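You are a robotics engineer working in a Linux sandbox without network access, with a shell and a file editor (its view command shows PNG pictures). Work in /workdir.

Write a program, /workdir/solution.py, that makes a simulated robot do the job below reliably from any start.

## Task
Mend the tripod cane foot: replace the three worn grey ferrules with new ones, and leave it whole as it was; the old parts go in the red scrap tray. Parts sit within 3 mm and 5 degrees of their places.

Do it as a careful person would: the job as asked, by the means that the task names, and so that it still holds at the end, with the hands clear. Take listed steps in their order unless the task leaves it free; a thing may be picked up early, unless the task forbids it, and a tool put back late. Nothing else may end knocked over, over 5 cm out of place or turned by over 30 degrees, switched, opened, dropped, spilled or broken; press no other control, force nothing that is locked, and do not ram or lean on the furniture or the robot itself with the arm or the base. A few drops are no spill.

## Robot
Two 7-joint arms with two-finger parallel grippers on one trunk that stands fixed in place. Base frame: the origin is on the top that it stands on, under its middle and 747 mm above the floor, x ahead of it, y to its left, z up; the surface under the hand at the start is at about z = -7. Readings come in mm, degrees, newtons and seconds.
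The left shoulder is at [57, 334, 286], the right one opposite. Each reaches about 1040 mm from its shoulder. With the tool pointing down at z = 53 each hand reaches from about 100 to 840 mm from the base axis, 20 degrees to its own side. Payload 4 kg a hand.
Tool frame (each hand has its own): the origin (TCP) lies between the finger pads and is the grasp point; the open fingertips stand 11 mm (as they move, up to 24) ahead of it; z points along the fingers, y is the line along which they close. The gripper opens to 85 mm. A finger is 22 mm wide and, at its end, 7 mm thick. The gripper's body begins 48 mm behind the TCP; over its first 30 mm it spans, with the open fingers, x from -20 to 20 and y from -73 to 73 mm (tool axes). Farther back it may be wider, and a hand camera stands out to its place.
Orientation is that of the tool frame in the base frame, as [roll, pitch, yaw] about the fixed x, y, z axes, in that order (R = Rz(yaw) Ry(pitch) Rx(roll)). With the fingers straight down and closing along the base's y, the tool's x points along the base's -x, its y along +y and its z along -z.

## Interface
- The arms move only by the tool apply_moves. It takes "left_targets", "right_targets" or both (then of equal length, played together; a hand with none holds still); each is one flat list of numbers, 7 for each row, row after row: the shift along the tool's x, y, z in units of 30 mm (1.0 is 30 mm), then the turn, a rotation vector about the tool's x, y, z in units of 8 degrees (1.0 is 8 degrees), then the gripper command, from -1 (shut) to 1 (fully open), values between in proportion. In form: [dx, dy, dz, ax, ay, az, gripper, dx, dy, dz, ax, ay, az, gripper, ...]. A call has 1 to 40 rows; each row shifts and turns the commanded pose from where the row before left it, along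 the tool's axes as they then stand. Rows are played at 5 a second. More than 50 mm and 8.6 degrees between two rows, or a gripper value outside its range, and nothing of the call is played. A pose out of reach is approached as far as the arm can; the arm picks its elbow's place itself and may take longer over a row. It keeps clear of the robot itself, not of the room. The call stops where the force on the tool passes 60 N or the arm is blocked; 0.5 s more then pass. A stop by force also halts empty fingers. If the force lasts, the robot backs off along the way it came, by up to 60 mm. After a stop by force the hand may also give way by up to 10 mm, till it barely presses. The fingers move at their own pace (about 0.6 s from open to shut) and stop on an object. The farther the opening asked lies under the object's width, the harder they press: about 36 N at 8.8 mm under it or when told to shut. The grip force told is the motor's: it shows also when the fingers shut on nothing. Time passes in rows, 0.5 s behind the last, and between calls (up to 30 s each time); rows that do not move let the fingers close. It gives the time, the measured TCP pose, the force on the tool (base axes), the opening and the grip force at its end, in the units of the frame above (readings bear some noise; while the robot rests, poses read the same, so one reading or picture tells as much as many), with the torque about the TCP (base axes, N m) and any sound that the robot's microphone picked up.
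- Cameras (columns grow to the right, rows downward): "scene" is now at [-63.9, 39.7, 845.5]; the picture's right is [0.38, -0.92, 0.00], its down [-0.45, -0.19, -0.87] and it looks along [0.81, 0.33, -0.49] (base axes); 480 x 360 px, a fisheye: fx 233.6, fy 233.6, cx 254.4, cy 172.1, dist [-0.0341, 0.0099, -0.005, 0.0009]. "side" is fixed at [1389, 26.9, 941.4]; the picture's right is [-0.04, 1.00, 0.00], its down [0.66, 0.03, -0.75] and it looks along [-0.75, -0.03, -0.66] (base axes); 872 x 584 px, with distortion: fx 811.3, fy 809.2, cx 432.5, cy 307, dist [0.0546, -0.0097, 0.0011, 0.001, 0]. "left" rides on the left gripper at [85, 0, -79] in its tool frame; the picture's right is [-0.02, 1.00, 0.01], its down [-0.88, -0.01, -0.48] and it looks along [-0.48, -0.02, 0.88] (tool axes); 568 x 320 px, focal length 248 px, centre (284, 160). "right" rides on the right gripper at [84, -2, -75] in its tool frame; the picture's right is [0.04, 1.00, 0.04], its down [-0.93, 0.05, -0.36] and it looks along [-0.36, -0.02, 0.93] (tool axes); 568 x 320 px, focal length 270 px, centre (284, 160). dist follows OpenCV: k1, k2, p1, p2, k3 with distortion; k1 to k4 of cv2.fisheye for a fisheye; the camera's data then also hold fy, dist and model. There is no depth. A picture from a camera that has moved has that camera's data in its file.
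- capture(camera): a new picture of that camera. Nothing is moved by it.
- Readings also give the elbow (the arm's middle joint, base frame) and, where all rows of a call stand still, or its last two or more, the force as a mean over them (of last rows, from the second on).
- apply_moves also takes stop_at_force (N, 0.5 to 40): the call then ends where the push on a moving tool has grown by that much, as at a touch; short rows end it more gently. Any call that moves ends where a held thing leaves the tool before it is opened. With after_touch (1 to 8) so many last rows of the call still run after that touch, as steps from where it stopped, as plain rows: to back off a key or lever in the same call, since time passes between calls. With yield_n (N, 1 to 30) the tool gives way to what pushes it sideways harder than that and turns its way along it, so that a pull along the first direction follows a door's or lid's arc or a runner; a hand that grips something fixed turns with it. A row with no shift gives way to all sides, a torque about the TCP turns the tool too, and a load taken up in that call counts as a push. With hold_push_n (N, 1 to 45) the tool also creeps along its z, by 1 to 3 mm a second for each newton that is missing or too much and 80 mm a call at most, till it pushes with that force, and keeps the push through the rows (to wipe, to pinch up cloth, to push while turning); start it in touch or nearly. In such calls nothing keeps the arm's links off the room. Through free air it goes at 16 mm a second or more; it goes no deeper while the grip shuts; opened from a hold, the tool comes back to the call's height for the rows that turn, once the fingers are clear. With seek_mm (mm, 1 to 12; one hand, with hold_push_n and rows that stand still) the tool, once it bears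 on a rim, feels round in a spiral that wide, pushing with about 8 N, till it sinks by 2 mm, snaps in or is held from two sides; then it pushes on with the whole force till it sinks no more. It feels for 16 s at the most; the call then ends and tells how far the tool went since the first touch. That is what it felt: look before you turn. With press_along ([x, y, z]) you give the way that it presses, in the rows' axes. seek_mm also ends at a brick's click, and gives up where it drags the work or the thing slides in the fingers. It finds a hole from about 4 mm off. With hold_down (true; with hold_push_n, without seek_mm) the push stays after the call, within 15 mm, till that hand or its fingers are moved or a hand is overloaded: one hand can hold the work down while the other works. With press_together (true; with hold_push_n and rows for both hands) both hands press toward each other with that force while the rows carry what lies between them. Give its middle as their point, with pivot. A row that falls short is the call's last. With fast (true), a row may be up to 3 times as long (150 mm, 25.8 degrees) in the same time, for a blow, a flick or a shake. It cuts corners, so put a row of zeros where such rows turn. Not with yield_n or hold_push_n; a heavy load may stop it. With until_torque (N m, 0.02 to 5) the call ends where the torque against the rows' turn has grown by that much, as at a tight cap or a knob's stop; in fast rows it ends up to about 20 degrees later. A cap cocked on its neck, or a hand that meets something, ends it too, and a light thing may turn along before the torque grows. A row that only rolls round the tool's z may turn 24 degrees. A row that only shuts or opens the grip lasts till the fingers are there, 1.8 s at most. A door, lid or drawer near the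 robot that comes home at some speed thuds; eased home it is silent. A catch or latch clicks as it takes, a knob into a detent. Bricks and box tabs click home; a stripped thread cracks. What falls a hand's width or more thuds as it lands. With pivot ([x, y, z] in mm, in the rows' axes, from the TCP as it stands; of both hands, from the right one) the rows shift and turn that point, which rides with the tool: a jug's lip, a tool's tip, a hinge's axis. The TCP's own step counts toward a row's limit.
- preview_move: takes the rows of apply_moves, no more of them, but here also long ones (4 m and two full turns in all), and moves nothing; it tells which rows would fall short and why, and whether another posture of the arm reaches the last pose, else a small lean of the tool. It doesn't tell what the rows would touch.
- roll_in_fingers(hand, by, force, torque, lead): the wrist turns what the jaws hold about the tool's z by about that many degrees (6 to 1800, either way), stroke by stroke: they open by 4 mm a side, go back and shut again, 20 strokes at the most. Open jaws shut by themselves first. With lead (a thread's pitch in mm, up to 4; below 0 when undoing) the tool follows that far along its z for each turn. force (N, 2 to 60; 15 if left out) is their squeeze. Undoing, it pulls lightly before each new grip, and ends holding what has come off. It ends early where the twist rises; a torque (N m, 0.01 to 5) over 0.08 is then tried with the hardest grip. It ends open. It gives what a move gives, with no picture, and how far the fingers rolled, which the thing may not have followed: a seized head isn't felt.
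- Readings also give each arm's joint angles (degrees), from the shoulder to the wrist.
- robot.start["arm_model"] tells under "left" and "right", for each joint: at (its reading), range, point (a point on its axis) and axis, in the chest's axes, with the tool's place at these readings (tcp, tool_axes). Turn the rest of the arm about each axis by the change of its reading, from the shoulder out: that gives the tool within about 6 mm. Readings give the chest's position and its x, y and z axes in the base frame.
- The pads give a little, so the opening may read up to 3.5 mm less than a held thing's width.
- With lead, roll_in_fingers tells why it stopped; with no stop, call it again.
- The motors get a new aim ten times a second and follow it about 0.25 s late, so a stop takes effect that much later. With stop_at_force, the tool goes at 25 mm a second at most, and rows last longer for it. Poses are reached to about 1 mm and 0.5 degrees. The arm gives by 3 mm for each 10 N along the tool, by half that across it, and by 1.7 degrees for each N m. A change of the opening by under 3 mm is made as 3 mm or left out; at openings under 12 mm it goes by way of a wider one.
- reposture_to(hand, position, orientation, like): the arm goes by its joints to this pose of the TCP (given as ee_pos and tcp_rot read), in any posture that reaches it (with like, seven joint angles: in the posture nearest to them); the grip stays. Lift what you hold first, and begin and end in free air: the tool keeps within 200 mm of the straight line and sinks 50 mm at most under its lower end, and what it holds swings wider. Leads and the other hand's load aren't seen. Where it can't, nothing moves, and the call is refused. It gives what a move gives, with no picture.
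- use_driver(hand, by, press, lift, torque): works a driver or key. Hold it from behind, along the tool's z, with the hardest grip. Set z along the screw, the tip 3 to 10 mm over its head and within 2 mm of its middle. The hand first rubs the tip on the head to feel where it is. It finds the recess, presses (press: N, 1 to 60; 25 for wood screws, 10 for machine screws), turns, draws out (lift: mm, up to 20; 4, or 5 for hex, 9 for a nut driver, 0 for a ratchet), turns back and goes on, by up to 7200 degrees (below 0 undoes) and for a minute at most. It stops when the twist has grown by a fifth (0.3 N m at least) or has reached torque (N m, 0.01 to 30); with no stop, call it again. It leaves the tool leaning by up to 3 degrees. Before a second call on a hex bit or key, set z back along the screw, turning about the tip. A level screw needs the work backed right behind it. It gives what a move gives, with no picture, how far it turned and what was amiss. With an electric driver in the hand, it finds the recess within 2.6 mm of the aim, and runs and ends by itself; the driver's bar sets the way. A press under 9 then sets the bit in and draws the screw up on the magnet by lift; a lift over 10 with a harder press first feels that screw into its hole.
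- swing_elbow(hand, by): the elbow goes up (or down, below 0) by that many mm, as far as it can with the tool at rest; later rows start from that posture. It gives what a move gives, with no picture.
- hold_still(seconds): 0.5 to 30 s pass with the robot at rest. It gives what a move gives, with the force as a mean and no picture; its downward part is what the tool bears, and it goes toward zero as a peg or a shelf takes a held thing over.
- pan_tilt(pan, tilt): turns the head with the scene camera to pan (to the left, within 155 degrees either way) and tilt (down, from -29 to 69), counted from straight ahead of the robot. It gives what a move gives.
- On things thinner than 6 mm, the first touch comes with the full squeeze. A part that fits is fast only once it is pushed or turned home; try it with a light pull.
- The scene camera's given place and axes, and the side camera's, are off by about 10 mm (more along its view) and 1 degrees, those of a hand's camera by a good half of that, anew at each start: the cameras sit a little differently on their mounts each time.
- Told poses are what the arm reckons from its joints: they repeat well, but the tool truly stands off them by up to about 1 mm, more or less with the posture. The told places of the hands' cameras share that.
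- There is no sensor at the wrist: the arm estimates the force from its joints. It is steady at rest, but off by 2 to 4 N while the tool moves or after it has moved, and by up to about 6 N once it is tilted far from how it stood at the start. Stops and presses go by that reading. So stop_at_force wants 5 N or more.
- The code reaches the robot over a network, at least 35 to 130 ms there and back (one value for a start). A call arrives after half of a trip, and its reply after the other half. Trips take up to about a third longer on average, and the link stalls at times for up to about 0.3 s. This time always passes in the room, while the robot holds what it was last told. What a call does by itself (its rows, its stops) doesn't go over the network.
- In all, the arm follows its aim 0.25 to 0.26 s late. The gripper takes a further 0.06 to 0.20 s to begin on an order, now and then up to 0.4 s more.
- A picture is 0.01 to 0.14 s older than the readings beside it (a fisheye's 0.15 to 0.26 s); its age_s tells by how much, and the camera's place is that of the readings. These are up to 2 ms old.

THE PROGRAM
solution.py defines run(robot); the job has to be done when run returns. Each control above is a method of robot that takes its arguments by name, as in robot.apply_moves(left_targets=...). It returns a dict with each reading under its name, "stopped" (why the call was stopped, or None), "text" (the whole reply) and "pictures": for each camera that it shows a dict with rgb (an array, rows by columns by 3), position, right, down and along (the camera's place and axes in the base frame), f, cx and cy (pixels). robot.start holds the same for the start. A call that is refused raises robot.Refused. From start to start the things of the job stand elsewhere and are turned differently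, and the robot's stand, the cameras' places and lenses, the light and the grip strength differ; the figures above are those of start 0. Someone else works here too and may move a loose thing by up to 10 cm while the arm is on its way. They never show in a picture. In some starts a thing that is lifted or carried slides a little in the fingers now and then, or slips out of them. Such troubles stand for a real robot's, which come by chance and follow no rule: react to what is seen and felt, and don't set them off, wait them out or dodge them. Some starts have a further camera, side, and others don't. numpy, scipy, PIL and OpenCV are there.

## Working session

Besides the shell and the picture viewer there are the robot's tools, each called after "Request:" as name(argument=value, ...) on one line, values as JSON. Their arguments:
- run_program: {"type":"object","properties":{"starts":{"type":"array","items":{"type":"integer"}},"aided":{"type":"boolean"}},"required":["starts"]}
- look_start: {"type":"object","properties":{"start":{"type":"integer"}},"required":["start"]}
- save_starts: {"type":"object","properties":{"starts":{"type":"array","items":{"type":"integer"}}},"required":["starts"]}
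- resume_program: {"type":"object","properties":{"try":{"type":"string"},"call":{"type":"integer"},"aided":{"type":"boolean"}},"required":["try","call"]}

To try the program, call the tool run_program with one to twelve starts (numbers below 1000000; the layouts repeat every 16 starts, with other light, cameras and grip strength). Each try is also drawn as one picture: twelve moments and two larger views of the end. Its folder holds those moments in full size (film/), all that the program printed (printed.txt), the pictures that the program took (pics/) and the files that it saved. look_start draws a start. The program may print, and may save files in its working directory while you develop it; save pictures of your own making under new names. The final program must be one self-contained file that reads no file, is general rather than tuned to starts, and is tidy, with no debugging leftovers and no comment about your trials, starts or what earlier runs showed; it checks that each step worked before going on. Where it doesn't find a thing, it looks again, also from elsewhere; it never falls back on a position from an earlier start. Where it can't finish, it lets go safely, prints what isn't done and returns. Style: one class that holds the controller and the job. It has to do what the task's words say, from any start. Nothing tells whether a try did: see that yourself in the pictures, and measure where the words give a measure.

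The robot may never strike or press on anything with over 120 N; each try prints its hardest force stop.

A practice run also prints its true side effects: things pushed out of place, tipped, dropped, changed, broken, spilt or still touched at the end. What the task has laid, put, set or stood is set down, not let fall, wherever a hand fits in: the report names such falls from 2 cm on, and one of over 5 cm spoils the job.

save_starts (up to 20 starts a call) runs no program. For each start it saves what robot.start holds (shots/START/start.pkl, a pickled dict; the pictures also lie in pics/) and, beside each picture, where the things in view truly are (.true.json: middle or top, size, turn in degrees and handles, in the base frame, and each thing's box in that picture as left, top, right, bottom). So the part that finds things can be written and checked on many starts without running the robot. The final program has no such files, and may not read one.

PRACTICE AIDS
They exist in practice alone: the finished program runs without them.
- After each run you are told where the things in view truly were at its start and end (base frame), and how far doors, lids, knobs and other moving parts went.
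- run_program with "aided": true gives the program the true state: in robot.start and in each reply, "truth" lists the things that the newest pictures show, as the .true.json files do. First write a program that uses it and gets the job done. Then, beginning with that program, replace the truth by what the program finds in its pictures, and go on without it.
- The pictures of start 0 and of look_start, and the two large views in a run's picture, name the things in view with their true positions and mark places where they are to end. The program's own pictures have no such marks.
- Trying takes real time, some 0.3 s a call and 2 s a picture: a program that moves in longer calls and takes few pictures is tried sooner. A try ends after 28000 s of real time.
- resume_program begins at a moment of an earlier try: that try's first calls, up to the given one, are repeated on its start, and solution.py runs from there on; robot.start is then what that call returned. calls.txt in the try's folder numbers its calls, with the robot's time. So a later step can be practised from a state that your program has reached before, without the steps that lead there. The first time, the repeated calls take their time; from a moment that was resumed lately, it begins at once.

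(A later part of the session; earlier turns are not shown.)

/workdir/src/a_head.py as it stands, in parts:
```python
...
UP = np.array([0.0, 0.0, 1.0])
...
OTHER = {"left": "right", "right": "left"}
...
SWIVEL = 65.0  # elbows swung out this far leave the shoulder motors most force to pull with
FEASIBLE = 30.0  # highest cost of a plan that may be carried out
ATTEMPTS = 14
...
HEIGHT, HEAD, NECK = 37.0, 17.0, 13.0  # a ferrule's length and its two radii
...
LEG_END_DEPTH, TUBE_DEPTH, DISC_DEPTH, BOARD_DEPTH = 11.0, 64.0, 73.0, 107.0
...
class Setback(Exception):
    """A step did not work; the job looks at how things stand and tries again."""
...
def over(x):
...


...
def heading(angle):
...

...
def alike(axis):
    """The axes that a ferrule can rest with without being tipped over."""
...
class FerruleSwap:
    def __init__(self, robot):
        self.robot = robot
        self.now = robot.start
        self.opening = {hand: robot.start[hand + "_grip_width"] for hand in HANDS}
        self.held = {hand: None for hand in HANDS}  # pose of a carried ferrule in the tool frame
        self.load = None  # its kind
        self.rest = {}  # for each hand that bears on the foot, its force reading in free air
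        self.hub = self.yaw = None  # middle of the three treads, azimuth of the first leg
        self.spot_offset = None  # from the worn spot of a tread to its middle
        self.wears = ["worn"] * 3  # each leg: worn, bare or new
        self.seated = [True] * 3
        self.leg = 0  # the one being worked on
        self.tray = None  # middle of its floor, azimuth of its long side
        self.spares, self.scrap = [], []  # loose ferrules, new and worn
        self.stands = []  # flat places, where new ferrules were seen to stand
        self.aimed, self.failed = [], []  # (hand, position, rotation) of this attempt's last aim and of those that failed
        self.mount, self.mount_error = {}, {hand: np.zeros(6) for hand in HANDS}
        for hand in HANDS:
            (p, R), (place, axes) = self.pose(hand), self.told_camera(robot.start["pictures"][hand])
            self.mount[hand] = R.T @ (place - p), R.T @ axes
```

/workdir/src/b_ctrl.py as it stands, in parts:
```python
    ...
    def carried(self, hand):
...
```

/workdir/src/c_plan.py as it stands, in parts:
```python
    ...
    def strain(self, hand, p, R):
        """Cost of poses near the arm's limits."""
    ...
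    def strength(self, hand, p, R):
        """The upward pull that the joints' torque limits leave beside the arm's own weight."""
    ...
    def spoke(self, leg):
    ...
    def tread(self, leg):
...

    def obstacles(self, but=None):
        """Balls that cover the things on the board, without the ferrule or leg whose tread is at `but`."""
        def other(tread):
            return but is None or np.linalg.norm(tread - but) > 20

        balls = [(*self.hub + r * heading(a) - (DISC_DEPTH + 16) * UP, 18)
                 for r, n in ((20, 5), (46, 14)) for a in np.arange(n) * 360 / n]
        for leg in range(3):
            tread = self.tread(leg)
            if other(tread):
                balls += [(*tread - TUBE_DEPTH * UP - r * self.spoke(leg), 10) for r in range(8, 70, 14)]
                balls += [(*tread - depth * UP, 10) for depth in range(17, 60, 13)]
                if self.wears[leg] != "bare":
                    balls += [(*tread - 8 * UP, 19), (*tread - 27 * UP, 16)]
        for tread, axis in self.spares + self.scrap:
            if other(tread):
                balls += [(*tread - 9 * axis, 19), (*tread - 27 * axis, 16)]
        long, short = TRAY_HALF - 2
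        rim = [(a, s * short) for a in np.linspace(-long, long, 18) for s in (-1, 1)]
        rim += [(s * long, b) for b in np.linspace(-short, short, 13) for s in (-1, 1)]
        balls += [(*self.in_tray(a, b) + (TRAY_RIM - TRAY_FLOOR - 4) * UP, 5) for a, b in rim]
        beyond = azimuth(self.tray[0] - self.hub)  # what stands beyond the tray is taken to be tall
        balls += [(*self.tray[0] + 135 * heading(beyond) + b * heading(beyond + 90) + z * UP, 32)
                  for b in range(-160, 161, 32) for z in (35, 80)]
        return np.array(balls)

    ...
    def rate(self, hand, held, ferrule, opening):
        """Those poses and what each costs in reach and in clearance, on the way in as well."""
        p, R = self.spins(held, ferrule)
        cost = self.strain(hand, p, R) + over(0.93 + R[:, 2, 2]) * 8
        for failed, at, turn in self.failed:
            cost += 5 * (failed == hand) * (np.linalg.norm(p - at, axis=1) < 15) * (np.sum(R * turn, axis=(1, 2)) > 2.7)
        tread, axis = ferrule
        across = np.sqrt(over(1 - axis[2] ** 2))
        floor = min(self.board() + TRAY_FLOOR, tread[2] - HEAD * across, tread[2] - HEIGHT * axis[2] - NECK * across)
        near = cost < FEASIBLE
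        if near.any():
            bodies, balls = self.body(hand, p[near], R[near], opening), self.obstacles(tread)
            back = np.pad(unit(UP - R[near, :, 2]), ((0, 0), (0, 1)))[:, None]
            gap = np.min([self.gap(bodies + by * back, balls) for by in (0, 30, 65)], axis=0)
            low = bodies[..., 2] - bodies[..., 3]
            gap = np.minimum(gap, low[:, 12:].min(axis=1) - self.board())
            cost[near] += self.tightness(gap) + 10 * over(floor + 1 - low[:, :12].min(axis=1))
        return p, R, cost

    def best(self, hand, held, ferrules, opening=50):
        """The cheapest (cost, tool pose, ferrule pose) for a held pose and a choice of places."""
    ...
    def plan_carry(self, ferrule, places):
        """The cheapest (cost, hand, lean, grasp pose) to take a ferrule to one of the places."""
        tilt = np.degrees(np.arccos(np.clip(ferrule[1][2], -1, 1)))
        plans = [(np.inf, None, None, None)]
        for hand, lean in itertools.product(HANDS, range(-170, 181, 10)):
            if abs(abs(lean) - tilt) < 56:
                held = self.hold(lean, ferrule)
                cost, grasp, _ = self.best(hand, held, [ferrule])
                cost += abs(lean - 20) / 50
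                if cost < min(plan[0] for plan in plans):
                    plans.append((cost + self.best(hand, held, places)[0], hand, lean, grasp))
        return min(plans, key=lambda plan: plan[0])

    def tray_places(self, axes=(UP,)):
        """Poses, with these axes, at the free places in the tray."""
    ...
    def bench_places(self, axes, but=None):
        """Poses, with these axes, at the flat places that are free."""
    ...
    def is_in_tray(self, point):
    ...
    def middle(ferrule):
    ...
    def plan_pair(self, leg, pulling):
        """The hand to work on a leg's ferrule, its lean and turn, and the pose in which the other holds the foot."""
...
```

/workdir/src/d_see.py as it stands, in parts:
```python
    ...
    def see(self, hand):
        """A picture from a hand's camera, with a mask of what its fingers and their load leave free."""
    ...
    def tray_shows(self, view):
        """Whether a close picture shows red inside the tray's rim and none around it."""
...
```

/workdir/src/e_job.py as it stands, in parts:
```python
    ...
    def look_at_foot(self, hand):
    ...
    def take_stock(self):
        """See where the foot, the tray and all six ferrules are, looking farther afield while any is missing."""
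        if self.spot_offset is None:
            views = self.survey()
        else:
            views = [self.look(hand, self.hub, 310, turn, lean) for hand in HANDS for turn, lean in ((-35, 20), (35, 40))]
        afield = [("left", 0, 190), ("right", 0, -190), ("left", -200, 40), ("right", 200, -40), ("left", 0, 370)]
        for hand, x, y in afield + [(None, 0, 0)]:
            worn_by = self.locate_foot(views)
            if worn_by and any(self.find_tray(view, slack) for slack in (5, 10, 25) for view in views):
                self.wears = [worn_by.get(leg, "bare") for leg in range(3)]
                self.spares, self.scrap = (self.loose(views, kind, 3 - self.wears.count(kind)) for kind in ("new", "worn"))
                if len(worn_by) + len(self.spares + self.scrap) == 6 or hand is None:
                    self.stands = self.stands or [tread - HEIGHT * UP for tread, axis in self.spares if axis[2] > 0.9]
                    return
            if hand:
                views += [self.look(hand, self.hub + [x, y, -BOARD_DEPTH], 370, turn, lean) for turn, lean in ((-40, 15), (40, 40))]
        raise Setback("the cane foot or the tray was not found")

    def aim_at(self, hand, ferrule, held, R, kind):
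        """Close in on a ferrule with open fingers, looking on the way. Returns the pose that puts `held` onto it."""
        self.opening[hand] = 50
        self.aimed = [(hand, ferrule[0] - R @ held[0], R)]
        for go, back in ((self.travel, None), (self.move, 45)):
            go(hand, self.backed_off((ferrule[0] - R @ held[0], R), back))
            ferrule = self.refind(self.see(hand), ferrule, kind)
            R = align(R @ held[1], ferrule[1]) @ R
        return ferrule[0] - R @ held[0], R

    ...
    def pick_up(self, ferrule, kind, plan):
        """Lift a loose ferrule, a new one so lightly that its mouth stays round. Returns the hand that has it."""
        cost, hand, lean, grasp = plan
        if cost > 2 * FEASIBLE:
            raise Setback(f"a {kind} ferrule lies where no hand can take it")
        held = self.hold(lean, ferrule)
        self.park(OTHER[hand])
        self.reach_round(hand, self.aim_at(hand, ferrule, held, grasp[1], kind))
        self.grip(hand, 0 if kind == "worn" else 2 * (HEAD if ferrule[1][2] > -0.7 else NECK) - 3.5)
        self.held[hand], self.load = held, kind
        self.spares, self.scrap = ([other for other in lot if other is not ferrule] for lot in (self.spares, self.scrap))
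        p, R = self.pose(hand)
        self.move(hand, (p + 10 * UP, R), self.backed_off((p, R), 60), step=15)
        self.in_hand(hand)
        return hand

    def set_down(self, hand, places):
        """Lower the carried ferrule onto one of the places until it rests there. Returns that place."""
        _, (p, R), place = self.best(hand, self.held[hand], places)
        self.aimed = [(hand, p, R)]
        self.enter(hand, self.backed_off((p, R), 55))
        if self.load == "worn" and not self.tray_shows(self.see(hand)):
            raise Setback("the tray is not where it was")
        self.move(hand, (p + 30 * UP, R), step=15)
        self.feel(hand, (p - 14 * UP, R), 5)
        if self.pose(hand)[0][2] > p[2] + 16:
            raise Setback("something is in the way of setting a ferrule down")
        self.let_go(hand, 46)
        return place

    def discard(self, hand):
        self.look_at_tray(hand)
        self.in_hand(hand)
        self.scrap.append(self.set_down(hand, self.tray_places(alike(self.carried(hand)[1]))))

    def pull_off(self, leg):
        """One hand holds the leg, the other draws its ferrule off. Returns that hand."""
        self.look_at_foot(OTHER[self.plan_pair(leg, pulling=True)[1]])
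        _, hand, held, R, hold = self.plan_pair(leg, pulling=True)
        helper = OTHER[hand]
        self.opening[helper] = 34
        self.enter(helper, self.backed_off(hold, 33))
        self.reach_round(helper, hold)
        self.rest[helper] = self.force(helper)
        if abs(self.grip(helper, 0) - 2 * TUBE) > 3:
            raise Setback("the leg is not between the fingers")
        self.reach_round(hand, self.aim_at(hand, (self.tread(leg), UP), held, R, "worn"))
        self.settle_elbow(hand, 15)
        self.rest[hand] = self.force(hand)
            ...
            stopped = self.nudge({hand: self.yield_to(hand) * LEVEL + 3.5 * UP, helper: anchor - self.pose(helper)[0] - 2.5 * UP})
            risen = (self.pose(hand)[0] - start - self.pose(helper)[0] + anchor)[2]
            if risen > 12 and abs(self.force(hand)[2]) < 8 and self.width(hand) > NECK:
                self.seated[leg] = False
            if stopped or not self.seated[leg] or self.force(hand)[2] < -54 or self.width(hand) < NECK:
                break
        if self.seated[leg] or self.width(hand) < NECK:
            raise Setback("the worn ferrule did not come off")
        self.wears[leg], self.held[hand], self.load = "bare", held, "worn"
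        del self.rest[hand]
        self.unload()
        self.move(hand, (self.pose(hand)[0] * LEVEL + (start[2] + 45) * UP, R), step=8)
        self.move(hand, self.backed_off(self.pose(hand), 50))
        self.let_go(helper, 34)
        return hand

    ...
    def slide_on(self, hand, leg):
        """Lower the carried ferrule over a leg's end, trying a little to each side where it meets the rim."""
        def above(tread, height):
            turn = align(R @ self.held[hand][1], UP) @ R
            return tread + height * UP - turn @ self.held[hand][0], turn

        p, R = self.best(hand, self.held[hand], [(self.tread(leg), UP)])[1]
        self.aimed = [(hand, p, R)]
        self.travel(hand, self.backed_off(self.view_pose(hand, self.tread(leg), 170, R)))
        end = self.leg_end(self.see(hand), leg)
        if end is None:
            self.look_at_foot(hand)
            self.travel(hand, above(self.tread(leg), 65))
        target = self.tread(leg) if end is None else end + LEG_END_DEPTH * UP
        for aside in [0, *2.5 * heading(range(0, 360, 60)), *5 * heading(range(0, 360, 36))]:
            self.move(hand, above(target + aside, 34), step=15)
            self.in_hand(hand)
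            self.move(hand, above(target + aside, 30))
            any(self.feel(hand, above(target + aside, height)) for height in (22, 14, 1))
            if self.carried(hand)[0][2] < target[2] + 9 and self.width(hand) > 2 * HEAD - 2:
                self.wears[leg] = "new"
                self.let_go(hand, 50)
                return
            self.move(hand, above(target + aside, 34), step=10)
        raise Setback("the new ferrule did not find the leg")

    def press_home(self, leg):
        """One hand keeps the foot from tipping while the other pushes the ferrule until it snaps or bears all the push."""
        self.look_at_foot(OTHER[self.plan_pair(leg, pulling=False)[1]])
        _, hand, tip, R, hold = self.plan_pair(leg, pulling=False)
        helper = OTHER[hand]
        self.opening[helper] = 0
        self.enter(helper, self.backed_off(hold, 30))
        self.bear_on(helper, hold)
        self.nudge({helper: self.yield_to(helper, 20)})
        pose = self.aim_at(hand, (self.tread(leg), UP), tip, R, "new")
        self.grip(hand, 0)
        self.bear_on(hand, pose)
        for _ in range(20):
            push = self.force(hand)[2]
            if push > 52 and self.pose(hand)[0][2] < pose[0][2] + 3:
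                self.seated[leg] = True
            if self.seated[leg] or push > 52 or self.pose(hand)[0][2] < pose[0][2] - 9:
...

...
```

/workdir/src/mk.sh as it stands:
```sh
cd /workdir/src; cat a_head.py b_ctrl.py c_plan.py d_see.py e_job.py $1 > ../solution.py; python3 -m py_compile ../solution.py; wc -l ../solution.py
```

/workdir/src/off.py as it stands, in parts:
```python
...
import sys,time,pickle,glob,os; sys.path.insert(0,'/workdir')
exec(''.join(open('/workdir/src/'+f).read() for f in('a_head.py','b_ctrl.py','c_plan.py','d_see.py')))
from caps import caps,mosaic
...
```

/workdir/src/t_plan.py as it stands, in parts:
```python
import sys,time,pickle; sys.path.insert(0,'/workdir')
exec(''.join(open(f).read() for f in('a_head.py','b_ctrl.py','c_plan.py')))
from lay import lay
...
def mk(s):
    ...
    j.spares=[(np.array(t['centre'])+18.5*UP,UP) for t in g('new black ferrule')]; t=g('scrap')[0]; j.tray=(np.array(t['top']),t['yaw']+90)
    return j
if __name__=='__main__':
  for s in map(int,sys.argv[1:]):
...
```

```bash
cd /workdir/src; python3 - <<'E'
s=open('c_plan.py').read()
s=s.replace('''        cost = self.strain(hand, p, R) + over(0.93 + R[:, 2, 2]) * 8
        for failed, at, turn in self.failed:
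            cost += 5 * (failed == hand) * (np.linalg.norm(p - at, axis=1) < 15) * (np.sum(R * turn, axis=(1, 2)) > 2.7)
''','''        cost = self.strain(hand, p, R) + over(0.93 + R[:, 2, 2]) * 8
''').replace('''        near = cost < FEASIBLE
''','''        near = (cost < FEASIBLE) & (R[:, 2, 2] < -0.55)
        cost[~near] += 10 * FEASIBLE
        for failed, at, turn in self.failed[-3:]:
            cost += 4 * (failed == hand) * (np.linalg.norm(p - at, axis=1) < 15) * (np.sum(R * turn, axis=(1, 2)) > 2.7)
''')
a=s.index("        beyond = azimuth"); b=s.index("        return np.array(balls)")
s=s[:a]+s[b:].replace("return np.array(balls)","return np.array(balls + self.wall)",1)
s=s.replace('''    def obstacles(self''','''    def lay_out(self):
        """Note the flat places on the board, opposite the tray, and take what stands beyond the tray to be tall."""
        across = heading(self.yaw + 90) * np.sign(heading(self.yaw + 90) @ (self.tray[0] - self.hub))
        self.stands = [self.hub - BOARD_DEPTH * UP - a * across + b * self.spoke(0) for a in (120, 200) for b in (-95, 0, 95)]
        self.wall = [(*self.tray[0] + 135 * across + b * self.spoke(0) + z * UP, 32) for b in range(-256, 257, 32) for z in (35, 80)]

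    def obstacles(self''')
s=s.replace('''            if abs(abs(lean) - tilt) < 56:''','''            if abs(abs(lean) - tilt) < 57:''')
open('c_plan.py','w').write(s)
s=open('a_head.py').read()
s=s.replace("        self.stands = []  # flat places, where new ferrules were seen to stand\n","        self.stands, self.wall = [], []  # flat places on the board, balls that cover what stands beside it\n")
s=s.replace("        self.load = None  # its kind\n","        self.load = self.rest_axes = None  # its kind, and the axes it can be set down with\n")
s=s.replace("FEASIBLE = 30.0","FEASIBLE = 60.0")
open('a_head.py','w').write(s)
s=open('e_job.py').read()
s=s.replace('''                    self.stands = self.stands or [tread - HEIGHT * UP for tread, axis in self.spares if axis[2] > 0.9]
''','''                    if not self.stands:
                        self.lay_out()
''')
s=s.replace("alike(self.carried(hand)[1])","self.rest_axes")
s=s.replace("self.held[hand], self.load = held, kind","self.held[hand], self.load, self.rest_axes = held, kind, alike(ferrule[1])")
s=s.replace('''self.wears[leg], self.held[hand], self.load = "bare", held, "worn"''','''self.wears[leg] = "bare"
        self.held[hand], self.load, self.rest_axes = held, "worn", [UP]''')
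s=s.replace('''        if cost > 2 * FEASIBLE:
            raise Setback(f"a {kind} ferrule lies where no hand can take it")
''','''        self.commit(cost, hand, grasp, f"a loose {kind} ferrule")
''')
s=s.replace('''        self.aimed = [(hand, ferrule[0] - R @ held[0], R)]
''','')
s=s.replace('''        _, (p, R), place = self.best(hand, self.held[hand], places)
        self.aimed = [(hand, p, R)]
''','''        cost, (p, R), place = self.best(hand, self.held[hand], places)
        self.commit(cost, hand, (p, R), "a place to set a ferrule down")
''').replace('''        p, R = self.best(hand, self.held[hand], [(self.tread(leg), UP)])[1]
        self.aimed = [(hand, p, R)]
''','''        cost, (p, R), _ = self.best(hand, self.held[hand], [(self.tread(leg), UP)])
        self.commit(cost, hand, (p, R), "the bare leg")
''')
s=s.replace('''        self.look_at_foot(OTHER[self.plan_pair(leg, pulling=True)[1]])
        _, hand, held, R, hold = self.plan_pair(leg, pulling=True)
        helper = OTHER[hand]
''','''        hand, held, R, helper, hold = self.team_up(leg, pulling=True)
''').replace('''        self.look_at_foot(OTHER[self.plan_pair(leg, pulling=False)[1]])
        _, hand, tip, R, hold = self.plan_pair(leg, pulling=False)
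        helper = OTHER[hand]
''','''        hand, tip, R, helper, hold = self.team_up(leg, pulling=False)
''')
s=s.replace('''    def aim_at(''','''    def commit(self, cost, hand, pose, what):
        if cost > FEASIBLE:
            raise Setback(f"no hand can get at {what}")
        self.aimed = [(hand, *pose)]

    def team_up(self, leg, pulling):
        """Take a fresh look at the foot and share a leg's work between the hands."""
        self.look_at_foot(OTHER[self.plan_pair(leg, pulling)[1]])
        cost, hand, held, R, hold = self.plan_pair(leg, pulling)
        self.commit(cost, hand, (self.tread(leg) - R @ held[0], R), "a leg")
        return hand, held, R, OTHER[hand], hold

    def aim_at(''')
s=s.replace('''        if self.load == "worn" and not self.tray_shows(self.see(hand)):''','''        if self.is_in_tray(self.middle(place)) and not self.tray_shows(self.see(hand)):''')
s=s.replace('''        self.scrap.append(self.set_down(hand, self.tray_places(self.rest_axes)))
''','''        places = self.tray_places(self.rest_axes)
        if self.best(hand, self.held[hand], places)[0] > FEASIBLE:
            places = self.bench_places(self.rest_axes)
        self.scrap.append(self.set_down(hand, places))
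''').replace('''    def discard(self, hand):
''','''    def discard(self, hand):
        """Set a worn ferrule into the tray, or on the board for a new grasp if this one cannot get there."""
''')
open('e_job.py','w').write(s)
s=open('t_plan.py').read().replace("'c_plan.py')","'c_plan.py','d_see.py')").replace("    return j\n","    j.lay_out(); return j\n").replace("'fast'","'new'")
open('t_plan.py','w').write(s)
E
cat > t4.py <<'E'
from t_plan import *
for s in range(16):
    j=mk(s); o=f'{s:2d}'
    for leg in range(3):
        for pulling in(1,0):
            c,h,held,R,(hp,hR)=j.plan_pair(leg,pulling); p=j.tread(leg)-R@held[0]
            if pulling:
                tc,_,pl=j.best(h,held,j.tray_places()); j.scrap.append(pl); o+=f' | pull {c:2.0f} {h[0]}{np.degrees(np.arcsin(held[1][0])):3.0f} F{j.strength(h,p,R):.0f} tray {tc:2.0f}'; j.wears[leg]='bare'
                P=[j.plan_carry(f,[(j.tread(leg),UP)]) for f in j.spares]; i=np.argmin([x[0] for x in P]); o+=f' pick {P[i][0]:2.0f} {P[i][1][0]}{P[i][2]:3d}'; j.spares.pop(i); j.wears[leg]='new'
            else: o+=f' press {c:2.0f}'
    print(o)
E
time python3 t4.py
```

```text
 0 | pull 17 r 30 F64 tray  1 pick  0 l 20 press  0 | pull 10 r 40 F57 tray  8 pick  0 l 20 press  0 | pull 11 l 40 F56 tray  8 pick  0 l 20 press  0
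 1 | pull  1 r 20 F79 tray  0 pick  0 r 20 press  0 | pull  4 r 20 F64 tray  5 pick  0 l 20 press  0 | pull  6 l-30 F60 tray  6 pick  0 l 20 press  0
 2 | pull  3 l 20 F64 tray  0 pick  0 r 20 press  0 | pull  3 r 20 F61 tray  4 pick  0 l 20 press  0 | pull  5 l 30 F63 tray  5 pick  0 l  0 press  0
 3 | pull  8 r 20 F57 tray  0 pick  0 r 20 press  0 | pull 10 r 50 F58 tray  9 pick  0 l 20 press  0 | pull  7 l 30 F59 tray  5 pick  0 l 20 press  0
 4 | pull  1 r 20 F75 tray  0 pick  0 l 20 press  0 | pull  4 r 20 F62 tray  5 pick  0 r 20 press  0 | pull  6 l 30 F74 tray  6 pick  0 r 20 press  0
 5 | pull  2 r-20 F71 tray  0 pick  0 l 20 press  0 | pull 16 r 50 F58 tray 10 pick  0 l 20 press  0 | pull 10 l 50 F62 tray 15 pick  0 l 20 press  0
 6 | pull 11 r-20 F60 tray  0 pick  0 l 20 press  0 | pull 10 r 50 F61 tray  9 pick  0 r 20 press  0 | pull 14 l 40 F53 tray  7 pick  0 l 20 press  0
 7 | pull  4 r-20 F69 tray  0 pick  0 r 20 press  0 | pull  4 r 20 F61 tray  6 pick  0 l 20 press  0 | pull  7 l 30 F60 tray  5 pick  0 l 20 press  0
 8 | pull  4 l 20 F63 tray  0 pick  0 l 20 press  0 | pull  6 r 30 F60 tray  5 pick  0 l 20 press  0 | pull  5 l 30 F58 tray  6 pick  0 l 10 press  0
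 9 | pull 11 l 30 F59 tray  1 pick  0 l 20 press  0 | pull 10 r 30 F55 tray  6 pick  0 r 20 press  0 | pull 15 l 50 F54 tray 11 pick  0 r 20 press  0
10 | pull  5 r-20 F64 tray  0 pick  0 l 20 press  0 | pull  6 r 40 F61 tray  7 pick  0 l 20 press  0 | pull  8 l 40 F59 tray  8 pick  4 l 30 press  0
11 | pull 10 l-20 F60 tray  4 pick  0 r 20 press  0 | pull 10 r 40 F59 tray  8 pick  0 r 20 press  0 | pull  6 l 40 F61 tray  8 pick  0 l 20 press  0
12 | pull  5 r 30 F60 tray  1 pick  0 r 20 press  0 | pull 24 r 50 F46 tray  9 pick  0 l 20 press  0 | pull  6 l 30 F59 tray  5 pick  0 l 20 press  0
13 | pull  2 r 20 F74 tray  0 pick  0 r 20 press  0 | pull  5 r 30 F61 tray  6 pick  0 r 20 press  0 | pull  6 l 30 F73 tray  6 pick  0 r 20 press  0
14 | pull  8 l 30 F59 tray  1 pick  0 l 20 press  0 | pull  7 r 30 F61 tray  6 pick  0 l 20 press  0 | pull 15 l 40 F51 tray  7 pick  0 l 20 press  0
15 | pull  1 r 20 F75 tray  0 pick  0 l 20 press  0 | pull  4 r 20 F66 tray  5 pick  0 r 20 press  0 | pull  5 l 20 F72 tray  6 pick  0 l 20 press  0
real	0m36.845s
user	0m36.837s
sys	0m0.180s
```

```bash
cd /workdir/src; sh mk.sh z_dev.py
```

```text
1146 ../solution.py
```

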